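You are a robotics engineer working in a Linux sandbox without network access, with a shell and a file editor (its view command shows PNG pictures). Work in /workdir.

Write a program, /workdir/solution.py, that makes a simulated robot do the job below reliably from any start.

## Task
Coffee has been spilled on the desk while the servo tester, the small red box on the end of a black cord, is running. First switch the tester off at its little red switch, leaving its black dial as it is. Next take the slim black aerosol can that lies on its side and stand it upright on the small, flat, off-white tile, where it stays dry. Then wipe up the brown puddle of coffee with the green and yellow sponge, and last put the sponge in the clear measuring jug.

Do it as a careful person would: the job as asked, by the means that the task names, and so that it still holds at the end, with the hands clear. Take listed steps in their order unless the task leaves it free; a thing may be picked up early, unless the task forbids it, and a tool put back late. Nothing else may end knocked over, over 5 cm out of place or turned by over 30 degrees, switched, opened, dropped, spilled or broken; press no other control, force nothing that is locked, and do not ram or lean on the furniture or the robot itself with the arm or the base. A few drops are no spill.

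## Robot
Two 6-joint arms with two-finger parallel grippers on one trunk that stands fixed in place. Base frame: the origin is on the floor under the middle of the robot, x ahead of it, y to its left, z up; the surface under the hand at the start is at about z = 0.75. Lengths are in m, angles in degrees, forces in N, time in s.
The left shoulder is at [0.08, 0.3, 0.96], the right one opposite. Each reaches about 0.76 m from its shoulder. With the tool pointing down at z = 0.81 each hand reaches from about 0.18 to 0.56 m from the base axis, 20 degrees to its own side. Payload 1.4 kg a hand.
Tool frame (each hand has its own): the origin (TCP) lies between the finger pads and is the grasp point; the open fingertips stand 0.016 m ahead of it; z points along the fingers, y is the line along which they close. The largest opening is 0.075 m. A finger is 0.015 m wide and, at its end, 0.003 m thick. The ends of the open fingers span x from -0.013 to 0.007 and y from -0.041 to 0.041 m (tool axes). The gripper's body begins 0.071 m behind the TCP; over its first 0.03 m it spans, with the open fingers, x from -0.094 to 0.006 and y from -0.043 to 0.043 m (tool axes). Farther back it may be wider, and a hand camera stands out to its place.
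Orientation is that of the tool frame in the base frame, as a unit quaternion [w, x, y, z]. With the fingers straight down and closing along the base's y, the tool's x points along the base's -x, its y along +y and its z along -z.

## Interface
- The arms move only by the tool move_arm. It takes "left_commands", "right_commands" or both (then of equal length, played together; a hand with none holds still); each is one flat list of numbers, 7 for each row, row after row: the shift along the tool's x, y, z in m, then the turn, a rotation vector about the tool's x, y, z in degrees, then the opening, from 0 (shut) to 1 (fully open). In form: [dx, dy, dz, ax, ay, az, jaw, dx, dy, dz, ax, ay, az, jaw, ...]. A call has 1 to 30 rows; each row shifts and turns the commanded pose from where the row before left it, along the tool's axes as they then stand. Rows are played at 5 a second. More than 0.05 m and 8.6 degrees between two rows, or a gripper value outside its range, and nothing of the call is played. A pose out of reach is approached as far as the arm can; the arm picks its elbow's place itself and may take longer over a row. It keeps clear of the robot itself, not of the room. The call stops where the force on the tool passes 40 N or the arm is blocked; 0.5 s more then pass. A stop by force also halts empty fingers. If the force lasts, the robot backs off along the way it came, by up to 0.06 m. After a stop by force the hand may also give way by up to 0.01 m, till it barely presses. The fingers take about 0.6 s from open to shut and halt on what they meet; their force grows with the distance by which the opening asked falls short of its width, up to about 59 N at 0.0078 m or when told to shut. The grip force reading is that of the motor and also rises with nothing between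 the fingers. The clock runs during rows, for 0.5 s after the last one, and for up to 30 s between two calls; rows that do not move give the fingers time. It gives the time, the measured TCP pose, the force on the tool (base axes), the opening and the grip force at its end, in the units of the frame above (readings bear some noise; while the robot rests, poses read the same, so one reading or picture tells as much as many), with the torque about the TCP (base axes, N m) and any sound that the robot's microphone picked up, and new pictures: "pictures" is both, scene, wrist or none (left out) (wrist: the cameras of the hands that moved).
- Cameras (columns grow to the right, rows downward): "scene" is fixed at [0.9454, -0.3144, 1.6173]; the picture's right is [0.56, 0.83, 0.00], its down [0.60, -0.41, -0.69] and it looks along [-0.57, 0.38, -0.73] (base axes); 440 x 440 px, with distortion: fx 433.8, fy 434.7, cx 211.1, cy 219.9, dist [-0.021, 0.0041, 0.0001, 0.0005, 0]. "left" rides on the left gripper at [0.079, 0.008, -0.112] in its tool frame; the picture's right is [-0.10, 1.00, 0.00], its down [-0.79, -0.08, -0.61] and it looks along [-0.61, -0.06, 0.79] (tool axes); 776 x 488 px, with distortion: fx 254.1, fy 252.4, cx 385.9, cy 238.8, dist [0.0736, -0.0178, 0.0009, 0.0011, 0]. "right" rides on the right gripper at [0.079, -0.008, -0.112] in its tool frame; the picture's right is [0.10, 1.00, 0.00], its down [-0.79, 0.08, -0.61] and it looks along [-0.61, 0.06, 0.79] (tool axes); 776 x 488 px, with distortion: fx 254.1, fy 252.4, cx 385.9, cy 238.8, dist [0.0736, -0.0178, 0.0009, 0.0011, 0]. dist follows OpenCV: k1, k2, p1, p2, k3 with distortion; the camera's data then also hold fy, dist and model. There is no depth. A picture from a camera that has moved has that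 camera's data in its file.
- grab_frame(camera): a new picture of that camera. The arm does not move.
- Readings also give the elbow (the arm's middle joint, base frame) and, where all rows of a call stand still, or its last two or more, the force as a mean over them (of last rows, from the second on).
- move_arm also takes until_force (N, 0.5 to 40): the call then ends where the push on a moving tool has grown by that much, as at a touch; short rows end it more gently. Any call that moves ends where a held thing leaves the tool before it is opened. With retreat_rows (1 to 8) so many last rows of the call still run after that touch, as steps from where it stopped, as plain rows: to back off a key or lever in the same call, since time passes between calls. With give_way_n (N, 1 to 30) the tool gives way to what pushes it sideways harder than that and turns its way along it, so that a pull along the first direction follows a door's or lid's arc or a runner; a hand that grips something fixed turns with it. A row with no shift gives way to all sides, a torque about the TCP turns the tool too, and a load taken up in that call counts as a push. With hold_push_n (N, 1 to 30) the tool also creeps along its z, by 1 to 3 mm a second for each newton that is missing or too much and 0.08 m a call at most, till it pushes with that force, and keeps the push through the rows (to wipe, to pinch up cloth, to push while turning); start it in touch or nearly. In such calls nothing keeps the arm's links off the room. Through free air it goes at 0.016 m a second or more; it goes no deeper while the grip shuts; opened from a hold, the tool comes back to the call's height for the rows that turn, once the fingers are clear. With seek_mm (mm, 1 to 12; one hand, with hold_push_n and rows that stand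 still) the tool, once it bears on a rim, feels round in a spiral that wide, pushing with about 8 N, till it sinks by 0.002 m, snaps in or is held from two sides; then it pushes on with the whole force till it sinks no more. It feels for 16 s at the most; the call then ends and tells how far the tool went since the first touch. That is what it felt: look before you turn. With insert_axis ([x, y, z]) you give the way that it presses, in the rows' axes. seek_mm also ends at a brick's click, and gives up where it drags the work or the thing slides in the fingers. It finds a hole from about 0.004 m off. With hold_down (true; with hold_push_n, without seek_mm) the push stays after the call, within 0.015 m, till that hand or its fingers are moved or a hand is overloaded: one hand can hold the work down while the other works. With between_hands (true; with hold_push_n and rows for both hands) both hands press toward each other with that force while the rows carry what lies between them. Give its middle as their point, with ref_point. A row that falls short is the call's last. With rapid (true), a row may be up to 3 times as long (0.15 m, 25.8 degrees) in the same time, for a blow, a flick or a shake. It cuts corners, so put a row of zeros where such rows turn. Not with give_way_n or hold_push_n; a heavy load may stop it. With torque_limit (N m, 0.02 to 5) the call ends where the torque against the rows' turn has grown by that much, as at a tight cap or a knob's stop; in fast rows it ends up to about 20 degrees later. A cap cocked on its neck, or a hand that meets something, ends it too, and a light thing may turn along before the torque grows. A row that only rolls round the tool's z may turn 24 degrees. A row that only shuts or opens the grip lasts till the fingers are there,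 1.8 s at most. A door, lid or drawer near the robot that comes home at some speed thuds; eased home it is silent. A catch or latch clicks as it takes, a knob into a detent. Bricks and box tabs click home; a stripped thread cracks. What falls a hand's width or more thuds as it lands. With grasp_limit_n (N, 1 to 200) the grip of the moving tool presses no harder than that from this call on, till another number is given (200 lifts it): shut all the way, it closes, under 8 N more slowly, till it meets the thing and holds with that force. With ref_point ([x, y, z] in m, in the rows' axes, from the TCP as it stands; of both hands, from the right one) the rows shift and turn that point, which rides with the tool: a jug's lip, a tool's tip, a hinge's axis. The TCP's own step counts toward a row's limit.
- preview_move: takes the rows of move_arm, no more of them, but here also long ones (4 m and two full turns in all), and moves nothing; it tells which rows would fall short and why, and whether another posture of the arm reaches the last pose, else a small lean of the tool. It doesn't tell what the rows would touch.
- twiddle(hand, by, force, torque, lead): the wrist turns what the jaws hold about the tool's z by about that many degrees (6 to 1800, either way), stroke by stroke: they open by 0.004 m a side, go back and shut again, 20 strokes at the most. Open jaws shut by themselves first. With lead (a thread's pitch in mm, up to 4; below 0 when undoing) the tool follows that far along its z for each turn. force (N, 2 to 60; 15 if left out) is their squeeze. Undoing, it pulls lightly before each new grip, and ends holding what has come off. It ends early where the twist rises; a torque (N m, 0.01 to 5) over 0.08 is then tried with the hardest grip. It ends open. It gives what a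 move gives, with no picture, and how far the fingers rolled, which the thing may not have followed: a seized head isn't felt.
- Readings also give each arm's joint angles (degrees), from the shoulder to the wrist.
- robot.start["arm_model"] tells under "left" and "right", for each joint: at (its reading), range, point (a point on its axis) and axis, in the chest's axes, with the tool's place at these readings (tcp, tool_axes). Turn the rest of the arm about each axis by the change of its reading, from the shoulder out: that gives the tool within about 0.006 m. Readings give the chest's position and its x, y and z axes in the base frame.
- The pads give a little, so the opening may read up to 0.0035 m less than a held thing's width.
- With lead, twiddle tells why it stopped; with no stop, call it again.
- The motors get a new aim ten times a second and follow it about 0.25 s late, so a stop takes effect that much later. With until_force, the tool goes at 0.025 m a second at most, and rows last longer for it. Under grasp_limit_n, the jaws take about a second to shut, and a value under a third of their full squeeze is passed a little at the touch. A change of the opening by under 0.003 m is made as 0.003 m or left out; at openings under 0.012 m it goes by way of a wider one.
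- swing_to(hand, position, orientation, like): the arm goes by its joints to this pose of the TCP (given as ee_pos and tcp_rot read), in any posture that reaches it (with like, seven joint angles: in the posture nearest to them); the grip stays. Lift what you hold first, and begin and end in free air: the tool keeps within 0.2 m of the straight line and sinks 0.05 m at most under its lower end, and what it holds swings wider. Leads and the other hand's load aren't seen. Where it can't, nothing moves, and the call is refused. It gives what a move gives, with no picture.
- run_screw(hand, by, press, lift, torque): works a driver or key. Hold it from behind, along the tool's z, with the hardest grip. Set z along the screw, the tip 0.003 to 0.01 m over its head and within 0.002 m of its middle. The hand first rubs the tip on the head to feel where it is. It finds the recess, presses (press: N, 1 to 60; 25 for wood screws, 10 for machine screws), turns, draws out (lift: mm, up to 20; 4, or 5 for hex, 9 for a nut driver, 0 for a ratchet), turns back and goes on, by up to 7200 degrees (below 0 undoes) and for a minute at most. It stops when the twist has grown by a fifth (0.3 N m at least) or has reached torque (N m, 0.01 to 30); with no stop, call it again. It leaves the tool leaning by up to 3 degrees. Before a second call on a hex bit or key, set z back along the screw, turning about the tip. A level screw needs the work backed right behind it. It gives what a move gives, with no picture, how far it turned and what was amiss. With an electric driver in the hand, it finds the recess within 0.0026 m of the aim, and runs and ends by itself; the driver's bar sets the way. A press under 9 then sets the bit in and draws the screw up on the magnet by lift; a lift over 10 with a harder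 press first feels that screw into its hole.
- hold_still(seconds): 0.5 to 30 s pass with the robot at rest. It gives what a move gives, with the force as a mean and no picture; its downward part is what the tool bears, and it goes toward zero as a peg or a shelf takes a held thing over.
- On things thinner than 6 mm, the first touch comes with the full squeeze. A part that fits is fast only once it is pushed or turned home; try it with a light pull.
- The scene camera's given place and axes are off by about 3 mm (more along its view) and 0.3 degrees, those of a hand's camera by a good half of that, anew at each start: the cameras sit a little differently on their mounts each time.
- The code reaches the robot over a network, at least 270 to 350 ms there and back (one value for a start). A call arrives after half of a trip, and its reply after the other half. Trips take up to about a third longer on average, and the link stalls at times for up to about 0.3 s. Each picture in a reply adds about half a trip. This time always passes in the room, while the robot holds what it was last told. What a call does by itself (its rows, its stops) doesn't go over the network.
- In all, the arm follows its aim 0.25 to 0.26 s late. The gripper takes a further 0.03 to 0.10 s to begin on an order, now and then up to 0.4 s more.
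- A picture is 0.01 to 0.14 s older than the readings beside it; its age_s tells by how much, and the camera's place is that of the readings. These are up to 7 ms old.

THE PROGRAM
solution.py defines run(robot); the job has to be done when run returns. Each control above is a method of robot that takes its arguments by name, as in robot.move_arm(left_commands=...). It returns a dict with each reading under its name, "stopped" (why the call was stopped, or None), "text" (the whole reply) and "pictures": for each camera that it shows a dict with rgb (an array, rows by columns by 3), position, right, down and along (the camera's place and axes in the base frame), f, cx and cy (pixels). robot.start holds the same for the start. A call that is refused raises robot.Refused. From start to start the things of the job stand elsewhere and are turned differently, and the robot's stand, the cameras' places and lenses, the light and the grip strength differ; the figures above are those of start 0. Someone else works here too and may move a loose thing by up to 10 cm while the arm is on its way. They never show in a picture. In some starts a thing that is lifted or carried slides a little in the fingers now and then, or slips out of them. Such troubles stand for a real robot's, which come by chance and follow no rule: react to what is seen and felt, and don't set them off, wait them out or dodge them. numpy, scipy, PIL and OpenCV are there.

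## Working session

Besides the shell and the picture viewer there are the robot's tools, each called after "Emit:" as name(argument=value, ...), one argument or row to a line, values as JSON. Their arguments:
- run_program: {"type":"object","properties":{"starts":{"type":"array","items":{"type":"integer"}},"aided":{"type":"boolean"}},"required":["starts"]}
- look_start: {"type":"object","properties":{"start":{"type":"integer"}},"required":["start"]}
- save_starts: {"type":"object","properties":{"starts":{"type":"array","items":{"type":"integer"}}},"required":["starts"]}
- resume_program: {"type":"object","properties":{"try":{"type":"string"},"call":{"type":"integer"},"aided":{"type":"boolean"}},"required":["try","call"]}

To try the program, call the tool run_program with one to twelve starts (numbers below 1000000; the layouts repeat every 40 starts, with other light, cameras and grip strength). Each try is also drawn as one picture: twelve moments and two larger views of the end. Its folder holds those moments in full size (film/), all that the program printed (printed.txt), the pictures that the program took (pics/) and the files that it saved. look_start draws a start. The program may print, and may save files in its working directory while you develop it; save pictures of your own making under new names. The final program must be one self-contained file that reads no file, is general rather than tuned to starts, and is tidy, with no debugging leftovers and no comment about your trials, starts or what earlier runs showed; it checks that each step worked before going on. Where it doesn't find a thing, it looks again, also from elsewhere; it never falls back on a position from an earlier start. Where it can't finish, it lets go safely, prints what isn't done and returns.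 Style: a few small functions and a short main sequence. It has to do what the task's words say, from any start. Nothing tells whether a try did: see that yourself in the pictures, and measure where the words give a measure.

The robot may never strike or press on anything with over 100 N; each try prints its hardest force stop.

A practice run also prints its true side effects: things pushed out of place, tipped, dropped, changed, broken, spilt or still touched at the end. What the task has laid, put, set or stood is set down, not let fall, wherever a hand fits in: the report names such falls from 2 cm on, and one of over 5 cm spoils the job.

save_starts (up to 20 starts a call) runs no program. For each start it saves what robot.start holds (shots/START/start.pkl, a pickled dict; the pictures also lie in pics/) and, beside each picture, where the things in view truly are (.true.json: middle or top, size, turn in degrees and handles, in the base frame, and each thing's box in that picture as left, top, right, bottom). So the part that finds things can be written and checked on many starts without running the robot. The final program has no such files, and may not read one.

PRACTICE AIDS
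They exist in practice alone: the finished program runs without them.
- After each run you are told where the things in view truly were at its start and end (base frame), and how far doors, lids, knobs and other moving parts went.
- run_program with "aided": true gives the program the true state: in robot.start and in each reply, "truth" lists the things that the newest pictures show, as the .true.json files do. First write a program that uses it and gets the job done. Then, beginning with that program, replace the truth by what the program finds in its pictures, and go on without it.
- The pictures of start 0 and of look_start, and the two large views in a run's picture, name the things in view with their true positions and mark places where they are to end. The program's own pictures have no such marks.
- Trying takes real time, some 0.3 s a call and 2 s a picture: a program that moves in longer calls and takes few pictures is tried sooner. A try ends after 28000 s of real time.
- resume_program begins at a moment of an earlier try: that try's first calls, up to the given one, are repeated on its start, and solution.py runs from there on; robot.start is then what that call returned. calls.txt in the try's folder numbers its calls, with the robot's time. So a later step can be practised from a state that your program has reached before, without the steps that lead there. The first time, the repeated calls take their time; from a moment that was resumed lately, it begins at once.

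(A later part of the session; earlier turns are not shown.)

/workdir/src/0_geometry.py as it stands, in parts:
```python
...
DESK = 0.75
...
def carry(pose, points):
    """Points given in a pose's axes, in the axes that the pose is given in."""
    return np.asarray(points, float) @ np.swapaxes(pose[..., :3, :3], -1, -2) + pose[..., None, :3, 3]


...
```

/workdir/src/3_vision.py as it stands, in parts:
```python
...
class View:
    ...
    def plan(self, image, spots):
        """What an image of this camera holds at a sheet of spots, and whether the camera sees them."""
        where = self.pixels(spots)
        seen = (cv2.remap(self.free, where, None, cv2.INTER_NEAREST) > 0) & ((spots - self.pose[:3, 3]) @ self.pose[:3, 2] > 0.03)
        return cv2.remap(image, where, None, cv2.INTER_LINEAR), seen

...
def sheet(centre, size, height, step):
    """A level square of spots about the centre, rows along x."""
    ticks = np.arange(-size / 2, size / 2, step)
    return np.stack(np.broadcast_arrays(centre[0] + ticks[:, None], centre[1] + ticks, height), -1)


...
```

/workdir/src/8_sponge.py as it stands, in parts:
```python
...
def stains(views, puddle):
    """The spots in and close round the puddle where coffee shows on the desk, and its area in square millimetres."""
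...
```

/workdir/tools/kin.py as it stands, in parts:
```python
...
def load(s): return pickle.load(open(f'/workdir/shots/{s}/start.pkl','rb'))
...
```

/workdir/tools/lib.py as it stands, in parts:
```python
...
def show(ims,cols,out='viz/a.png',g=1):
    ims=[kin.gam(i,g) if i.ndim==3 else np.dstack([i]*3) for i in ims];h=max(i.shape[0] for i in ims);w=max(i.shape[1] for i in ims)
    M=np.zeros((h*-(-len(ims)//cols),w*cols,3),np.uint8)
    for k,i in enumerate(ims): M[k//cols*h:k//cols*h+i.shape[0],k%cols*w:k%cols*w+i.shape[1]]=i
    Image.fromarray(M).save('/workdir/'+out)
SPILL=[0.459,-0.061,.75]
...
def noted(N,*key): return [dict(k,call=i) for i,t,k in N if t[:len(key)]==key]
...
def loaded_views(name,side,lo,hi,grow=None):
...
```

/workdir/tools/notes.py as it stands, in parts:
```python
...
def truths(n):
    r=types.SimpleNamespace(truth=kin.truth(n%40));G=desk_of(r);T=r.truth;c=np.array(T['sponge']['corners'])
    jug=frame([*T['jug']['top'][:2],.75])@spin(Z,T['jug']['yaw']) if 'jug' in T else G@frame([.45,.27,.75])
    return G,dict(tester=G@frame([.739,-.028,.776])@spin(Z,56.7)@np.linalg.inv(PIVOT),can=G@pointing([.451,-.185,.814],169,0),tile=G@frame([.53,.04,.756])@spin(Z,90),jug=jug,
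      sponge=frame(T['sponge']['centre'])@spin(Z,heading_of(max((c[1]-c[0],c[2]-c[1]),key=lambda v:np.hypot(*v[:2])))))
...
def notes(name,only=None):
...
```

```bash
cd /workdir; cat > tools/stain.py <<'EOF'
exec(open('/workdir/tools/notes.py').read().split("if __name__")[0])
ims=[]
for arg in sys.argv[1:]:
    name,js=arg.split(':');n=int(name.split('start')[1]);G,TR=truths(n);L,N=pickle.load(open(f'runs/{name}/log.pkl','rb'));W=noted(N,'wiped');p=noted(N,'picked','sponge')[0];side=p['side']
    for j in map(int,js.split(',')):
        lo=[k for k in noted(N,'touch') if k['call']<W[j]['call']][-1]['call'];V,a,L,N=loaded_views(name,side,lo,W[j]['call']);c=carry(G,[SPILL])[0];S=sheet(c,.2,DESK,.0006)
        pud=S[np.linalg.norm((carry(np.linalg.inv(G),S)-SPILL)[...,:2]/[.043,.05],axis=-1)<1];row=[]
        for v in V[:3]:
            im,seen=v.plan(v.rgb,S);im=im.copy();im[~seen]//=3;m,area=stains([v],pud);ij=((m[:,:2]-S[0,0,:2])/.0006).astype(int);im[ij[:,0],ij[:,1]]=(0,0,255);row.append(im);print(name,j,'%.0f'%area,end='; ')
        print('all %.0f'%stains(V,pud)[1]);ims+=(row+[row[0]*0]*3)[:3]
show(ims,6)
EOF
python3 tools/stain.py 020_start27:0,3 020_start9:0,3 020_start24:0 020_start11:0
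```

```text
020_start27 0 0; 020_start27 0 1909; 020_start27 0 0; all 654
020_start27 3 0; 020_start27 3 1910; 020_start27 3 0; all 657
020_start9 0 486; 020_start9 0 488; 020_start9 0 0; all 486
020_start9 3 174; 020_start9 3 164; 020_start9 3 0; all 167
020_start24 0 24; 020_start24 0 20; 020_start24 0 0; all 22
020_start11 0 4; 020_start11 0 0; 020_start11 0 13; all 6
```

View /workdir/viz/a.png

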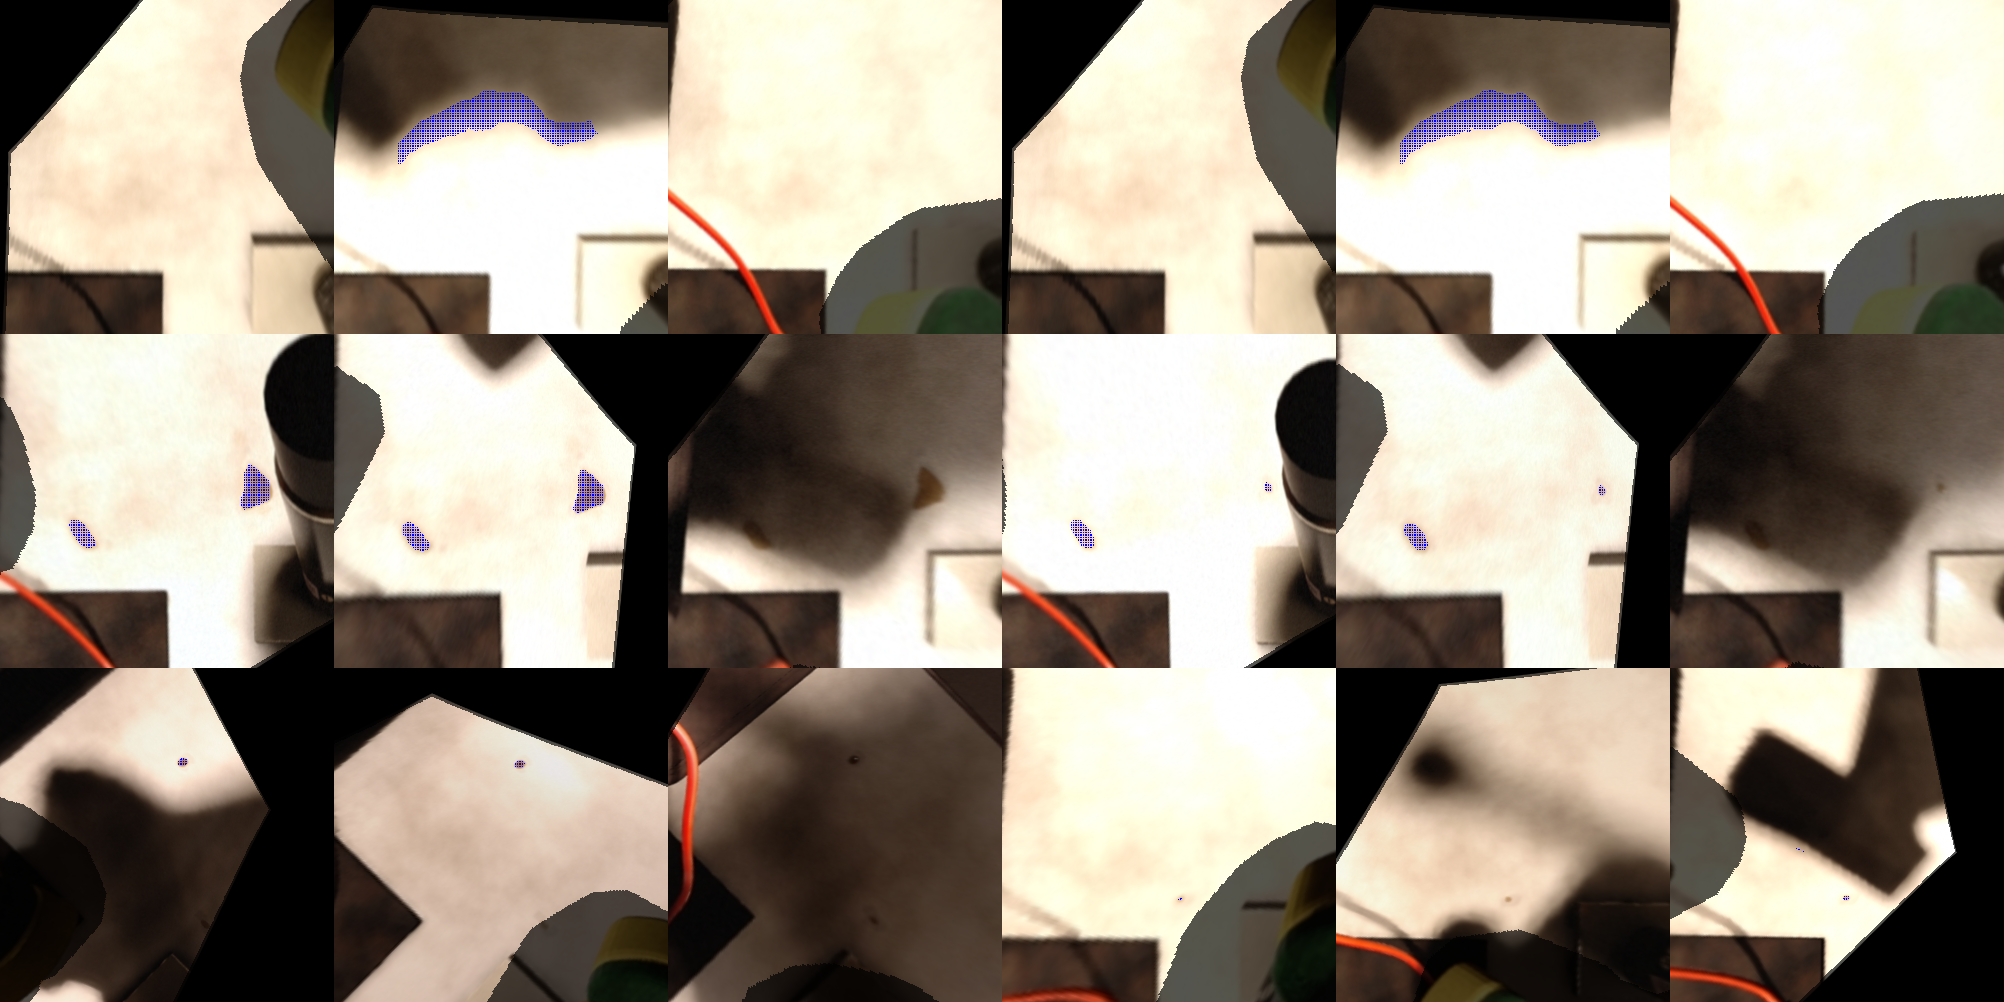

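```bash
cd /workdir; ls; wc -l src/*; cat build.sh; cat src/0_geometry.py src/1_arm.py
```

```text
__pycache__
build.sh
exp
pics
runs
shots
solution.py
src
start0
tools
viz
   74 src/0_geometry.py
  169 src/1_arm.py
  121 src/2_plan.py
  200 src/3_vision.py
   91 src/4_shapes.py
  163 src/5_things.py
   55 src/6_switch.py
  102 src/7_can.py
  194 src/8_sponge.py
  101 src/9_main.py
   37 src/dev.py
 1307 total
#!/bin/sh
# build.sh [exp files] : development build (with logging; no files = the whole job); build.sh final : the program itself
cd /workdir
if [ "$1" = final ]; then cat src/[0-9]_*.py | sed 's/return tag(.*/return/' | grep -v "^ *tag(" > solution.py
else cat src/[0-9]_*.py | sed 's/^def run(/def main(/' | cat - "$@" src/dev.py > solution.py; fi
python3 -m py_compile solution.py && wc -l solution.py
"""Switch the servo tester off, stand the can on the tile, wipe up the coffee, put the sponge in the jug."""
import itertools
from contextlib import suppress

import cv2
import numpy as np
from scipy.optimize import least_squares
from scipy.spatial.transform import Rotation

DESK = 0.75
X, Y, Z = np.eye(3)


class Trouble(Exception):
    """A step that did not work."""


class NoWay(Trouble):
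    """A pose that the arm cannot get to."""


# ---------------------------------------------------------------- geometry

def unit(v):
    return v / np.linalg.norm(v, axis=-1, keepdims=True)


def frame(position=(0, 0, 0), turn=(0, 0, 0)):
    """4 x 4 poses from positions and rotation vectors; both may be stacked."""
    position, turn = np.broadcast_arrays(np.asarray(position, float), np.asarray(turn, float))
    pose = np.zeros(position.shape[:-1] + (4, 4))
    pose[..., :3, :3] = Rotation.from_rotvec(turn.reshape(-1, 3).copy()).as_matrix().reshape(turn.shape + (3,))
    pose[..., :3, 3], pose[..., 3, 3] = position, 1
    return pose


def turn_of(pose):
    """Rotation vectors of stacked poses."""
    return Rotation.from_matrix(pose[..., :3, :3].reshape(-1, 3, 3)).as_rotvec().reshape(pose.shape[:-2] + (3,))


def carry(pose, points):
    """Points given in a pose's axes, in the axes that the pose is given in."""
    return np.asarray(points, float) @ np.swapaxes(pose[..., :3, :3], -1, -2) + pose[..., None, :3, 3]


def spin(axis, degrees):
    return frame(turn=np.multiply.outer(np.radians(degrees), axis))


def pointing(position, heading, dip, roll=0):
    """Tool poses that point along a heading, dipped below level; at roll 0 the camera is underneath."""
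    return frame(position) @ spin(Z, heading) @ spin(Y, np.add(dip, 90)) @ spin(Z, roll)


def ring(radius, count=24):
    return radius * spin(Z, np.arange(count) * 360.0 / count)[:, :3, 0]


def heading_of(v):
    return np.degrees(np.arctan2(v[..., 1], v[..., 0]))


def grid(*ranges):
    """All combinations of the ranges' values, one column for each range."""
    return np.array(list(itertools.product(*ranges)), float)


def best(scores):
    return np.unravel_index(scores.argmax(), scores.shape)


def raised(pose, height):
    return frame(height * Z) @ pose


# ---------------------------------------------------------------- arms

LAG = np.radians([0.22, 0.8, 0.38, 0.4, 0.38, 0.25])
SAG = np.radians([0, 1.5, 0, 4.5, 10, 0])               # how far each joint yields for each metre of overhang
WRIST = np.array([-0.044, 0, -0.167])                   # where the last two joints' axes cross, in the tool's axes
# Spheres that cover the hand: x, y, z in the tool's axes, radius, and which way each goes as the jaws open.
HAND = np.array([[x, side * y, z, radius, side * slides] for side in (-1, 1) for x, y, z, radius, slides in (
    (0.001, 0.001, 0.011, 0.005, 1), (-0.007, 0.003, -0.012, 0.012, 1), (-0.012, 0.008, -0.045, 0.018, 1),
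    (-0.036, 0.005, -0.043, 0.012, 1), (-0.076, 0.008, -0.068, 0.017, 1), (-0.012, 0.025, -0.086, 0.022, 0),
    (-0.076, 0.025, -0.086, 0.022, 0), (-0.044, 0.0, -0.13, 0.034, 0), (-0.044, 0.008, -0.17, 0.036, 0),
    (0.025, 0.0, -0.13, 0.018, 0), (0.082, 0.008, -0.122, 0.026, 0))])


class Arm:
    """One arm. Joint angles and poses are the true ones: the readings with the calibration applied."""

    def __init__(self, robot, side):
        self.robot, self.side = robot, side
        model, chest = robot.start["arm_model"][side], np.array(robot.start["chest position"])
        self.live = [i for i, (low, high) in enumerate(model["range"]) if high > low]
        self.rest = np.radians(model["at"])[self.live]
        self.low, self.high = np.radians(model["range"])[self.live].T
        self.points = np.array(model["point"])[self.live] + chest
        self.axes = unit(np.array(model["axis"])[self.live])
        self.twists = np.zeros((6, 4, 4))
        self.twists[:, :3, :3] = np.cross(np.eye(3), self.axes[:, None])
        self.twists[:, :3, 3] = np.cross(self.points, self.axes)
        self.rest_tool = frame(model["tcp"] + chest, turn_of(np.array(model["tool_axes"]).T))
        self.errors = np.zeros(12)      # the joints' zero errors, then the camera's shift and turn on its mount
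        self.room = None
        self.held = None                # the pose of what the hand holds, in the tool's axes
        self.load = np.zeros((0, 5))    # spheres that cover it
        self.thing = self.taken = None  # what it is, and its pose before it was lifted
        self.jaw = 1.0
        self.note(robot.start)
        self.aim = self.read.copy()
        self.lead = np.zeros(6)         # by what part of its friction lag each motor's aim is ahead

    def chain(self, joints):
        """The tool's pose, and a point on each joint's axis with its direction, for stacked joint angles."""
        angle = (joints - self.rest)[..., None, None]
        steps = np.eye(4) + np.sin(angle) * self.twists + (1 - np.cos(angle)) * (self.twists @ self.twists)
        links = np.stack(list(itertools.accumulate(np.moveaxis(steps, -3, 0), np.matmul)), -3)
        points = (links[..., :3, :3] @ self.points[..., None])[..., 0] + links[..., :3, 3]
        return links[..., -1, :, :] @ self.rest_tool, points, (links[..., :3, :3] @ self.axes[..., None])[..., 0]

    def guess(self, goal):
        """Joint angles that turn the tool as the goal does, in the arm's usual posture."""
        bearing, sense = heading_of(carry(goal, [WRIST])[..., 0, :] - self.points[0]), np.sign(self.axes[0, 2])
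        (_, _, zx), (xy, yy, zy), (_, _, zz) = np.moveaxis((spin(Z, -bearing) @ goal)[..., :3, :3], (-2, -1), (0, 1))
        wrist = 1.05 + np.arctan2(-zx, -zz), np.arccos(sense * zy.clip(-1, 1)), sense * np.arctan2(xy, yy)
        return np.stack(np.broadcast_arrays(sense * np.radians(bearing), 0.9, 1.2, *wrist), -1)

    def solve(self, goal, joints=None):
        """Joint angles for stacked tool poses, and their room to the joints' limits (below 0: out of reach)."""
        joints = self.guess(goal) if joints is None else joints + np.zeros(goal.shape[:-2] + (6,))
        for _ in range(25):
            tool, points, axes = self.chain(joints)
            miss = np.concatenate([(goal - tool)[..., :3, 3], 0.2 * turn_of(goal @ np.linalg.inv(tool))], -1)
            if np.abs(miss).max() < 1e-6:
                break
            rates = np.concatenate([np.cross(axes, tool[..., None, :3, 3] - points), 0.2 * axes], -1)
            step = np.linalg.solve(rates @ np.swapaxes(rates, -1, -2) + 1e-4 * np.eye(6), rates @ miss[..., None])[..., 0]
            joints = np.clip(joints + step / np.maximum(1, np.abs(step).max(-1, keepdims=True) / 0.5), self.low, self.high)
        return joints, np.where(np.abs(miss).max(-1) < 3e-4, np.degrees(self.slack(joints).min(-1)), -90)

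    def slack(self, joints):
        """How far each joint's motor is from its limits, and the elbow from being straight."""
        motors = joints - self.errors[:6]
        return np.minimum(motors - self.low - np.radians([0, 0, 15, 0, 0, 0]), self.high - motors) - np.radians(2)

    def offset(self, joints, errors=None):
        """By how much the true joint angles exceed the read ones."""
        tool, points, axes = self.chain(joints)
        overhang = (np.cross(carry(tool, [[-0.04, 0, -0.13]]) - points, -Z) * axes).sum(-1)
        return (self.errors if errors is None else errors)[:6] + SAG * overhang

    def lag(self, joints):
        """How far friction keeps each joint short of its aim; for the second joint that grows with the reach."""
        reach = np.linalg.norm((self.chain(joints)[0][:3, 3] - self.points[0])[:2])
        return LAG * [1, reach / 0.55, 1, 1, 1, 1]

    @property
    def joints(self):
        return self.read + self.offset(self.read)

    @property
    def tool(self):
        return self.chain(self.joints)[0]

    def note(self, reply):
        """Take over the readings of a reply."""
        self.reply = reply
        turn = Rotation.from_quat(np.roll(reply[self.side + "_tcp_rot"], -1)).as_rotvec()
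        near = np.radians(reply[self.side + "_joint angles"])[self.live]
        self.read = self.solve(frame(reply[self.side + "_ee_pos"], turn), near)[0]
        self.opening = reply[self.side + "_opening"]

    def send(self, aims, pace=1.0, pause=1, **options):
        """Lead the motors' aim through a list of joint angles, then pause some rows; False if the robot stopped short."""
        aims = np.vstack([self.aim, aims])
        steps = np.linalg.inv(self.chain(aims[:-1])[0]) @ self.chain(aims[1:])[0]
        spans = np.max([np.linalg.norm(steps[:, :3, 3], axis=1) / 0.022, np.linalg.norm(turn_of(steps), axis=1) / 0.09,
                        np.abs(np.diff(aims, axis=0)).max(1) / 0.08], 0)
        clock = np.r_[0, np.cumsum(spans / pace + 1e-6)]
        ticks = np.r_[np.linspace(0, clock[-1], int(clock[-1]) + 2), [clock[-1]] * pause]
        aims = np.stack([np.interp(ticks, clock, angles) for angles in aims.T], 1)
        for first in range(0, len(aims) - 1, 30):
            poses = self.chain(aims[first:first + 31])[0]
            steps = np.linalg.inv(poses[:-1]) @ poses[1:]
            rows = np.c_[steps[:, :3, 3], np.degrees(turn_of(steps)), np.full(len(steps), self.jaw)]
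            self.note(self.robot.move_arm(**{self.side + "_commands": rows.ravel().tolist()}, **options))
            self.aim = aims[first + len(rows)]
            if self.reply["stopped"] or "out of reach" in self.reply["text"]:
                self.aim, self.lead = self.read.copy(), np.zeros(6)
                return False
        return True

    def follow(self, path, pace=1.0):
        """Go through a list of joint angles, leading each joint by its friction lag."""
        aims = []
        for before, joints in zip([self.joints, *path], path):
            self.lead = np.clip(self.lead + 8 * (joints - before) / LAG, -1, 1)
            aims.append(joints - self.offset(joints) + self.lead * self.lag(joints))
        return self.send(aims, pace)

    def nudge(self, turns, pace=0.3):
        """Turn some joints by small angles, taking up their friction lag, and let the others rest."""
        lead = np.where(turns == 0, self.lead * [1, 0, 1, 1, 1, 1], 0.8 * np.sign(turns))
        aim, self.lead = self.aim + turns + (lead - self.lead) * self.lag(self.joints), lead
        return self.send([aim], pace)

    def glide(self, *goals, **options):
        """Move the tool in straight lines through poses; False if the robot stopped short."""
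        poses = [self.tool]
        for goal in goals:
            start, part = poses[-1], np.linspace(0, 1, 13)[1:, None]
            shift, turn = (goal - start)[:3, 3], turn_of(np.linalg.inv(start) @ goal)
            poses.extend(frame(part * shift) @ start @ frame(turn=part * turn))
        path = self.solve(np.array(poses[1:]), self.joints)[0]
        if np.abs(self.chain(path)[0] - poses[1:])[:, :3, 3].max() > 0.005:
            raise NoWay(f"the {self.side} arm does not reach far enough")
        return self.follow(path, **options)

    def settle(self, goal, within=0.001):
        """Bring the tool to the goal's place without the second joint, which moves in jumps."""
        for _ in range(4):
            tool, points, axes = self.chain(self.joints)
            rates = np.cross(axes, tool[:3, 3] - points) * np.c_[[1, 0, 1, 1, 1, 0]]
            turns = np.linalg.solve(rates @ rates.T + 0.002 * np.eye(6), rates @ (goal - tool)[:3, 3])
            if np.linalg.norm(turns @ rates) < within:
                break
            self.nudge(np.where(np.linalg.norm(turns[:, None] * rates, axis=1) > within / 3, turns, 0))

    def grip(self, jaw, **options):
        self.jaw = jaw
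        self.send([self.aim], pause=3, **options)

    def spheres(self, joints):
        """Centres and radii of spheres that cover the hand, its load and the forearm."""
        tool, points, axes = self.chain(joints)
        hand = np.vstack([HAND, self.load])
        centres = carry(tool, hand[:, :3] + np.outer(hand[:, 4] * self.opening / 2, Y))
        elbow, wrist = points[..., 2:3, :], points[..., 3:4, :]
        back = (elbow - wrist) * 0.943 + np.cross(wrist - elbow, axes[..., 2:3, :]) * 0.232
        forearm = wrist + back * np.linspace(0, 0.8, 6)[:, None]
        return np.concatenate([centres, points[..., 4:5, :], forearm], -2), np.r_[hand[:, 3], 0.04, 0.047, [0.053] * 5]
```

```bash
cd /workdir; cat src/2_plan.py src/3_vision.py
```

```text
# ---------------------------------------------------------------- planning

CLUTTER = DESK + 0.135      # away from where it works the hand stays above this, clear of whatever lies about
LAMP = 1.228                # to the right of the spill the arm stays below this, clear of the desk lamp
BEAM = np.array([[-0.08, -0.42, 0.80], [0.175, 0.42, 0.877]])     # the robot's own shoulder beam


class Room:
    """What the arms have to keep clear of."""

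    def __init__(self, shoulder, spill):
        self.shoulder, self.spill = shoulder[:2], spill
        self.floor = DESK + 0.15    # higher than the jug, till it is known where that stands
        self.posts = {}             # upright cylinders for each thing: x, y, radius, top
        self.yards = {}             # discs in which the hand may come down to the desk: x, y, radius
        self.views = []             # the pictures from which the arms are calibrated
        self.matches = []           # two of their numbers, and the rays at which they show one spot

    def enter(self, thing):
        """Mark the place that a thing takes up, and the space round it as fit to work in."""
        centres = carry(thing.pose, thing.balls[:, :3])
        self.posts[thing.name] = [(x, y, radius, z + radius) for (x, y, z), radius in zip(centres, thing.balls[:, 3])]
        self.yards[thing.name] = (*carry(thing.pose, [thing.yard[:3]])[0, :2], thing.yard[3])

    def gaps(self, arm, joints, ignore=()):
        """How far each of the arm's spheres is from its surroundings."""
        centres, radii = arm.spheres(joints)
        flat, z = centres[..., :2], centres[..., 2]
        inside = np.max([r - np.linalg.norm(flat - [x, y], axis=-1) for x, y, r in [(0, 0, 0.3), *self.yards.values()]], 0)
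        away, rightward = flat - self.shoulder, unit(self.spill[:2] - self.shoulder) @ [[0, -1], [1, 0]]
        apart = np.min([z - DESK, beyond(z - self.floor, inside), beyond(*np.moveaxis(np.maximum(BEAM[0] - centres, centres - BEAM[1]), -1, 0)),
                        beyond(LAMP - z, 0.24 - np.linalg.norm(away, axis=-1), 0.09 - away @ rightward)], 0)
        posts = [post for name, group in self.posts.items() if name not in (*ignore, arm.side) for post in group]
        for x, y, radius, top in [(0.02, 0, 0.05, 2), (*arm.points[0, :2], 0.07, 1.1), *posts]:
            apart = np.minimum(apart, beyond(np.linalg.norm(flat - [x, y], axis=-1) - radius, z - top))
        return apart - radii


def beyond(*excesses):
    """Signed distance from a solid, given by how far a point lies beyond each of its faces."""
    excesses = np.array(excesses)
    return np.linalg.norm(excesses.clip(0), axis=0) + excesses.max(0).clip(max=0)


def ease(arm, poses, ignore=()):
    """Joint angles for stacked tool poses, and a figure that is above 0 where they are in reach and clear."""
    joints, slack = arm.solve(poses)
    return joints, np.minimum(slack / 400, arm.room.gaps(arm, joints, ignore).min(-1))


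def leeway(arm, *poses, ignore=()):
    """The least ease among several stacks of poses."""
    return np.min(np.broadcast_arrays(*(ease(arm, stack, ignore)[1] for stack in poses)), 0)


def route(arm, goal, ignore=()):
    """A joint path to the goal that keeps clear: the straight one, bent as little as need be."""
    start, part, rng = arm.joints, np.linspace(0, 1, 33)[1:-1, None], np.random.default_rng(0)
    ends = arm.room.gaps(arm, np.array([start, goal]), ignore)
    wanted = np.insert(np.full(ends.shape[1] - len(arm.load), 0.014), len(HAND), np.full(len(arm.load), 0.03))
    needed = np.minimum(wanted, np.minimum(ends[0] + 0.12 * part, ends[1] + 0.12 * (1 - part)) - 0.002)
    waves = np.sin(np.pi * part * np.arange(1, 6)) / np.arange(1, 6)

    def path(bends):
        return start + part * (goal - start) + waves @ bends.reshape(5, 6)

    def faults(bends):
        joints = path(bends)
        tight = (needed - arm.room.gaps(arm, joints, ignore)).clip(0)
        return np.r_[0.004 * bends, tight.ravel(), -0.1 * arm.slack(joints).clip(max=0).ravel()]

    for spread in (0, 0.2, 0.2, 0.4, 0.4, 0.8):
        fit = least_squares(faults, spread * rng.normal(size=30), max_nfev=30, ftol=1e-3)
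        if fit.fun[30:].max() < 0.006:
            return np.vstack([path(fit.x), goal])
    raise NoWay(f"no free way for the {arm.side} arm")


def travel(arm, goal, pace=1.0, ignore=()):
    """Go to joint angles by a free way."""
    for _ in range(2):
        if arm.follow(route(arm, goal, ignore), pace):
            return
        if arm.reply["stopped"]:
            raise Trouble(f"the {arm.side} arm was stopped on its way: {arm.reply['stopped']}")
    raise NoWay(f"the {arm.side} arm fell short of its goal")


def park(arm):
    """Draw the arm in, off to its own side."""
    outward = 35 * np.sign(arm.points[0, 1])
    joints = arm.solve(frame(arm.points[0] * [1, 1, 0]) @ spin(Z, outward) @ pointing([0.29, 0, 0.96], 0, 75))[0]
    if np.abs(joints - arm.joints).max() > 0.1:
        travel(arm, joints)
    arm.room.posts[arm.side] = [(x, y, radius, z + radius) for (x, y, z), radius in zip(*arm.spheres(arm.joints))][::3]


def viewpoints(arm, target, count, distances=(0.2, 0.26, 0.32, 0.38), dips=range(25, 91, 11), rolls=range(-75, 76, 25)):
    """Joint angles of free poses that show the target clear of the fingers and their load, as unlike each other as may be."""
    bearing, sides = heading_of(target - arm.points[0]), (0,) if arm.held is None else (-0.65, 0.65)
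    heading, dip, roll, distance, side = grid(bearing + np.arange(-45, 46, 15), dips, rolls, distances, sides).T
    sight = unit(np.c_[-0.17 - 0.25 * np.abs(side), side, np.ones(len(side))])
    joints, free = ease(arm, pointing(target, heading, dip, roll) @ frame([-0.079, 0, 0.112] - distance[:, None] * sight))
    joints = joints[(free > (0.012 if arm.held is None else 0.025)) & (arm.slack(joints).min(1) > np.radians(10))]
    if not len(joints):
        return []
    chosen = [joints[np.linalg.norm(joints - np.median(joints, 0), axis=1).argmin()]]
    while len(chosen) < min(count, len(joints)):
        chosen.append(joints[np.linalg.norm((joints[:, None] - chosen) * [2, 1.5, 1.5, 1, 1, 0.5], axis=2).min(1).argmax()])
    order = [arm.joints]
    while chosen:
        order.append(chosen.pop(np.linalg.norm(np.array(chosen) - order[-1], axis=1).argmin()))
    return order[1:]


def round_about(arm, home):
    """Places to look at for something: where it should be, then farther and farther round."""
    rounds = (sorted(home + ring(*size), key=lambda place: np.linalg.norm(place - arm.points[0])) for size in ((0.16, 6), (0.33, 10)))
    return [home, *itertools.chain(*rounds)]


# ---------------------------------------------------------------- pictures

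SIFT = cv2.SIFT_create(1500, contrastThreshold=0.025)
FINGER = grid([-0.008, 0.006], [-0.001, 0.003], [0.017]).tolist() + grid([-0.09, 0.007], [-0.001, 0.021], [-0.052, -0.066]).tolist()
PALM = grid([-0.1, 0.008], [-0.047, 0.047], [-0.068, -0.095]).tolist() + grid([-0.01], [-0.03, 0.03], [-0.16]).tolist()
COLOURS = {     # by green / red, blue / red and the brightness as a part of the desk's
    "brown": lambda g, b, light: (g > 0.27) & (g < 0.7) & (b < 0.3) & (b < 0.55 * g),
    "spongy": lambda g, b, light: (g > 1.22) & (g < 2.8) & (b < 0.76 * g) & (light > 0.025) | (g > 0.72) & (g < 1) & (b < 0.4 * g),
    "red": lambda g, b, light: (g < 0.45) & (b > 0.55 * g) & (light > 0.05),
    "pale": lambda g, b, light: (g > 0.75) & (g < 1.1) & (b > 0.55) & (light > 0.4),
    "dark": lambda g, b, light: (g < 1.2) & (light < 0.4),
    "any": lambda g, b, light: light > 0,
}


class View:
    """A picture, freed of distortion, with its camera; that of a hand's camera follows the arm's calibration."""

    def __init__(self, picture, arm=None):
        self.lens = np.array([[picture["f"], 0, picture["cx"]], [0, picture["fy"], picture["cy"]], [0, 0, 1]])
        self.pose = frame(picture["position"], turn_of(np.array([picture[k] for k in ("right", "down", "along")]).T))
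        self.rgb, self.free = (cv2.undistort(image, self.lens, np.array(picture["dist"], float))
                               for image in (picture["rgb"], np.ones(picture["rgb"].shape[:2], np.uint8)))
        self.arm, self.edges = arm, {}
        if arm:
            self.read, tool = arm.read, arm.chain(arm.read)[0]
            self.mount = np.linalg.inv(tool) @ self.pose
            parts = [PALM] + [(np.array(FINGER) + Y * arm.opening / 2) * [1, side, 1] for side in (-1, 1)]
            parts += [ball[:3] + (ball[3] + 0.015) * unit(grid(*[(-1.0, -0.4, 0.4, 1.0)] * 3)) for ball in arm.load]
            for part in parts:
                cv2.fillConvexPoly(self.free, cv2.convexHull(self.pixels(carry(tool, part)).astype(np.int32)), 0)
        self.free = cv2.erode(self.free, np.ones((9, 9), np.uint8), borderValue=0)

    def pixels(self, points):
        """Columns and rows at which points of the base frame appear."""
        local = (points - self.pose[:3, 3]) @ self.pose[:3, :3] @ self.lens.T
        return (local[..., :2] / local[..., 2:].clip(0.01)).clip(-9000, 9000).astype(np.float32)

    def rays(self, pixels):
        """Directions of pixels in the camera's axes."""
        return unit(np.insert(pixels, 2, 1, axis=-1) @ np.linalg.inv(self.lens).T)

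    def plan(self, image, spots):
        """What an image of this camera holds at a sheet of spots, and whether the camera sees them."""
        where = self.pixels(spots)
        seen = (cv2.remap(self.free, where, None, cv2.INTER_NEAREST) > 0) & ((spots - self.pose[:3, 3]) @ self.pose[:3, 2] > 0.03)
        return cv2.remap(image, where, None, cv2.INTER_LINEAR), seen

    def colour(self, name):
        """1 where the picture has the named colour, else 0."""
        red, green, blue = np.moveaxis(cv2.GaussianBlur(self.rgb.astype(np.float32), (0, 0), 0.8) + 1.5, -1, 0)
        light = red + green + blue
        return COLOURS[name](green / red, blue / red, light / np.percentile(light[::4, ::4], 92)).astype(np.float32)


def sheet(centre, size, height, step):
    """A level square of spots about the centre, rows along x."""
    ticks = np.arange(-size / 2, size / 2, step)
    return np.stack(np.broadcast_arrays(centre[0] + ticks[:, None], centre[1] + ticks, height), -1)


def share(views, colour, spots):
    """For each spot, the share of the views that show it in the colour."""
    marks, seen = np.array([view.plan(view.colour(colour), spots) for view in views]).swapaxes(0, 1)
    return (marks * seen).sum(0) / np.maximum(seen.sum(0), 1)


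def find_blob(views, colour, height, radius, centre, size):
    """Where a patch of the colour and about that radius lies at that height, or None."""
    spots, ticks = sheet(centre, size, height, 0.004), np.arange(-2.4, 2.41, 0.004 / radius)
    out = np.hypot(ticks[:, None], ticks)
    core, ring = out < 0.8, (out > 1.7) & (out < 2.4)
    fit = cv2.filter2D(share(views, colour, spots), -1, core / core.sum() - 1.5 * ring / ring.sum(), borderType=cv2.BORDER_CONSTANT)
    peak = spots[(fit > fit.max() - 0.03) & (np.linalg.norm(spots - spots[best(fit)], axis=2) < radius)]
    return peak.mean(0) if fit.max() > 0.3 else None


def patch(marks):
    """The convex hull of the largest solid piece of a plan's marks."""
    solid = cv2.morphologyEx((marks > 0.5).astype(np.uint8), cv2.MORPH_OPEN, np.ones((7, 7)))
    count, labels, stats, _ = cv2.connectedComponentsWithStats(solid)
    hull = np.zeros(marks.shape, np.uint8)
    if count > 1:
        cv2.fillConvexPoly(hull, cv2.convexHull(cv2.findNonZero((labels == 1 + stats[1:, 4].argmax()).astype(np.uint8))), 1)
    return hull


# ---------------------------------------------------------------- calibration

DOUBT = np.r_[np.radians([0.8, 1.0, 1.5, 2.2, 2.0, 2.2]), [0.0017] * 3, np.radians([0.17] * 3)]


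def features(view):
    grey = cv2.cvtColor((255 * (view.rgb / 255) ** 0.6).astype(np.uint8), cv2.COLOR_RGB2GRAY)
    keys, looks = SIFT.detectAndCompute(grey, view.free)
    if len(keys) < 8:
        return np.zeros((0, 3)), np.zeros((0, 128), np.float32)
    return view.rays(np.array([key.pt for key in keys]) - 0.25), np.sqrt(looks / looks.sum(1, keepdims=True))


def match(one, other):
    """Pairs of rays at which two pictures show the same spots."""
    (rays_a, looks_a), (rays_b, looks_b) = one.features, other.features
    if not (len(rays_a) and len(rays_b)):
        return np.zeros((0, 2, 3))
    unlike = np.sqrt((2 - 2 * looks_a @ looks_b.T).clip(0))
    best, (first, second) = unlike.argmin(1), np.partition(unlike, 1, axis=1)[:, :2].T
    good = (first < 0.8 * second) & (unlike.argmin(0)[best] == np.arange(len(best)))
    pairs = np.stack([rays_a[good], rays_b[best[good]]], 1)
    pairs = pairs[np.linalg.norm(pairs[:, 0] @ one.pose[:3, :3].T - pairs[:, 1] @ other.pose[:3, :3].T, axis=1) < 1.4]
    if len(pairs) < 12:
        return pairs[:0]
    flat = pairs[..., :2] / pairs[..., 2:]
    agree = cv2.findEssentialMat(flat[:, 0].copy(), flat[:, 1].copy(), np.eye(3), cv2.RANSAC, 0.999, 1 / 250)[1]
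    return pairs[agree.ravel() > 0] if agree is not None and agree.sum() >= 11 else pairs[:0]


def spill_ray(view, spill):
    """The ray to the middle of the spill and the spill's area, if the picture shows all of it."""
    spots = sheet(spill, 0.2, DESK, 0.001)
    brown, seen = view.plan(view.colour("brown"), spots)
    hull = patch(brown)
    if hull.sum() > 1500 and seen[cv2.dilate(hull, np.ones((7, 7))) > 0].all() and np.linalg.norm(spill - view.pose[:3, 3]) < 0.45:
        return np.r_[view.rays(view.pixels(spots[hull > 0].mean(0))), hull.sum()]
    return np.zeros(4)


def remember(room, view):
    """Add a picture to those from which the arms are calibrated."""
    view.features = features(view)
    for index, old in enumerate(room.views):
        if np.linalg.norm(old.pose[:3, 3] - view.pose[:3, 3]) > 0.025:
            pairs = match(old, view)
            room.matches += [(index, len(room.views), pair) for pair in pairs[::len(pairs) // 40 + 1]]
    room.views.append(view)


def camera_poses(arm, views, errors):
    read, mounts = np.array([view.read for view in views]), np.array([view.mount for view in views])
    return arm.chain(read + arm.offset(read, errors))[0] @ mounts @ frame(errors[6:9], errors[9:])


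def calibrate(room):
    """Fit the joints' zero errors and the cameras' seats: rays to one spot must meet, those to the spill on the desk."""
    if len(room.matches) < 60:
        raise Trouble("the pictures show too little to calibrate the arm")
    arms = list(dict.fromkeys(view.arm for view in room.views))
    first, second, pairs = (np.array(column) for column in zip(*room.matches))
    marks = np.array([spill_ray(view, room.spill) for view in room.views])
    whole = np.abs(marks[:, 3] - np.median(marks[marks[:, 3] > 0, 3] if marks.any() else 0)) < 0.1 * marks[:, 3]

    def cameras(errors):
        poses = np.zeros((len(room.views), 4, 4))
        for arm, own in zip(arms, errors.reshape(-1, 12) * DOUBT):
            poses[[view.arm is arm for view in room.views]] = camera_poses(arm, [view for view in room.views if view.arm is arm], own)
        return poses

    def faults(errors, tolerance):
        poses = cameras(errors)
        a, b = (poses[first, :3, :3] @ pairs[:, 0, :, None])[..., 0], (poses[second, :3, :3] @ pairs[:, 1, :, None])[..., 0]
        base = poses[second, :3, 3] - poses[first, :3, 3]
        skew = (base * np.cross(a, b)).sum(1) / np.linalg.norm(np.c_[np.cross(base, a), np.cross(base, b)], axis=1) * 254
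        rays, eyes = (poses[whole, :3, :3] @ marks[whole, :3, None])[..., 0], poses[whole, :3, 3]
        hits = (eyes + rays * (DESK - eyes[:, 2:]) / rays[:, 2:])[:, :2]
        misses = np.r_[skew, 700 * (hits - hits.sum(0) / max(len(hits), 1)).ravel()] / tolerance
        weights = np.r_[np.full(len(skew), 0.7), np.full(hits.size, 4)]
        return np.r_[np.sign(misses) * np.sqrt(np.log1p(misses ** 2)) * weights, errors]

    errors = np.ravel([arm.errors / DOUBT for arm in arms])
    for tolerance in (6, 2, 0.8):
        errors = least_squares(faults, errors, args=(tolerance,), max_nfev=15, ftol=1e-4).x
    for arm, own in zip(arms, errors.reshape(-1, 12) * DOUBT):
        arm.errors = own
    for view, pose in zip(room.views, cameras(errors)):
        view.pose, view.edges = pose, {}


def look(arm):
    """A new picture of the hand's camera."""
    view = View(arm.robot.grab_frame(camera=arm.side)["pictures"][arm.side], arm)
    view.pose = camera_poses(arm, [view], arm.errors)[0]
    return view


def survey(arm, target, count, **choice):
    """Pictures of the target from several sides; the first ones of an arm also serve to calibrate it."""
    views, learning = [], sum(view.arm is arm for view in arm.room.views) < 18
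    for joints in viewpoints(arm, target, count, **choice):
        with suppress(NoWay):
            travel(arm, joints)
            views.append(look(arm))
            if learning:
                remember(arm.room, views[-1])
    if not views:
        raise NoWay(f"the {arm.side} arm finds no place to look from")
    if learning:
        calibrate(arm.room)
    return views
```

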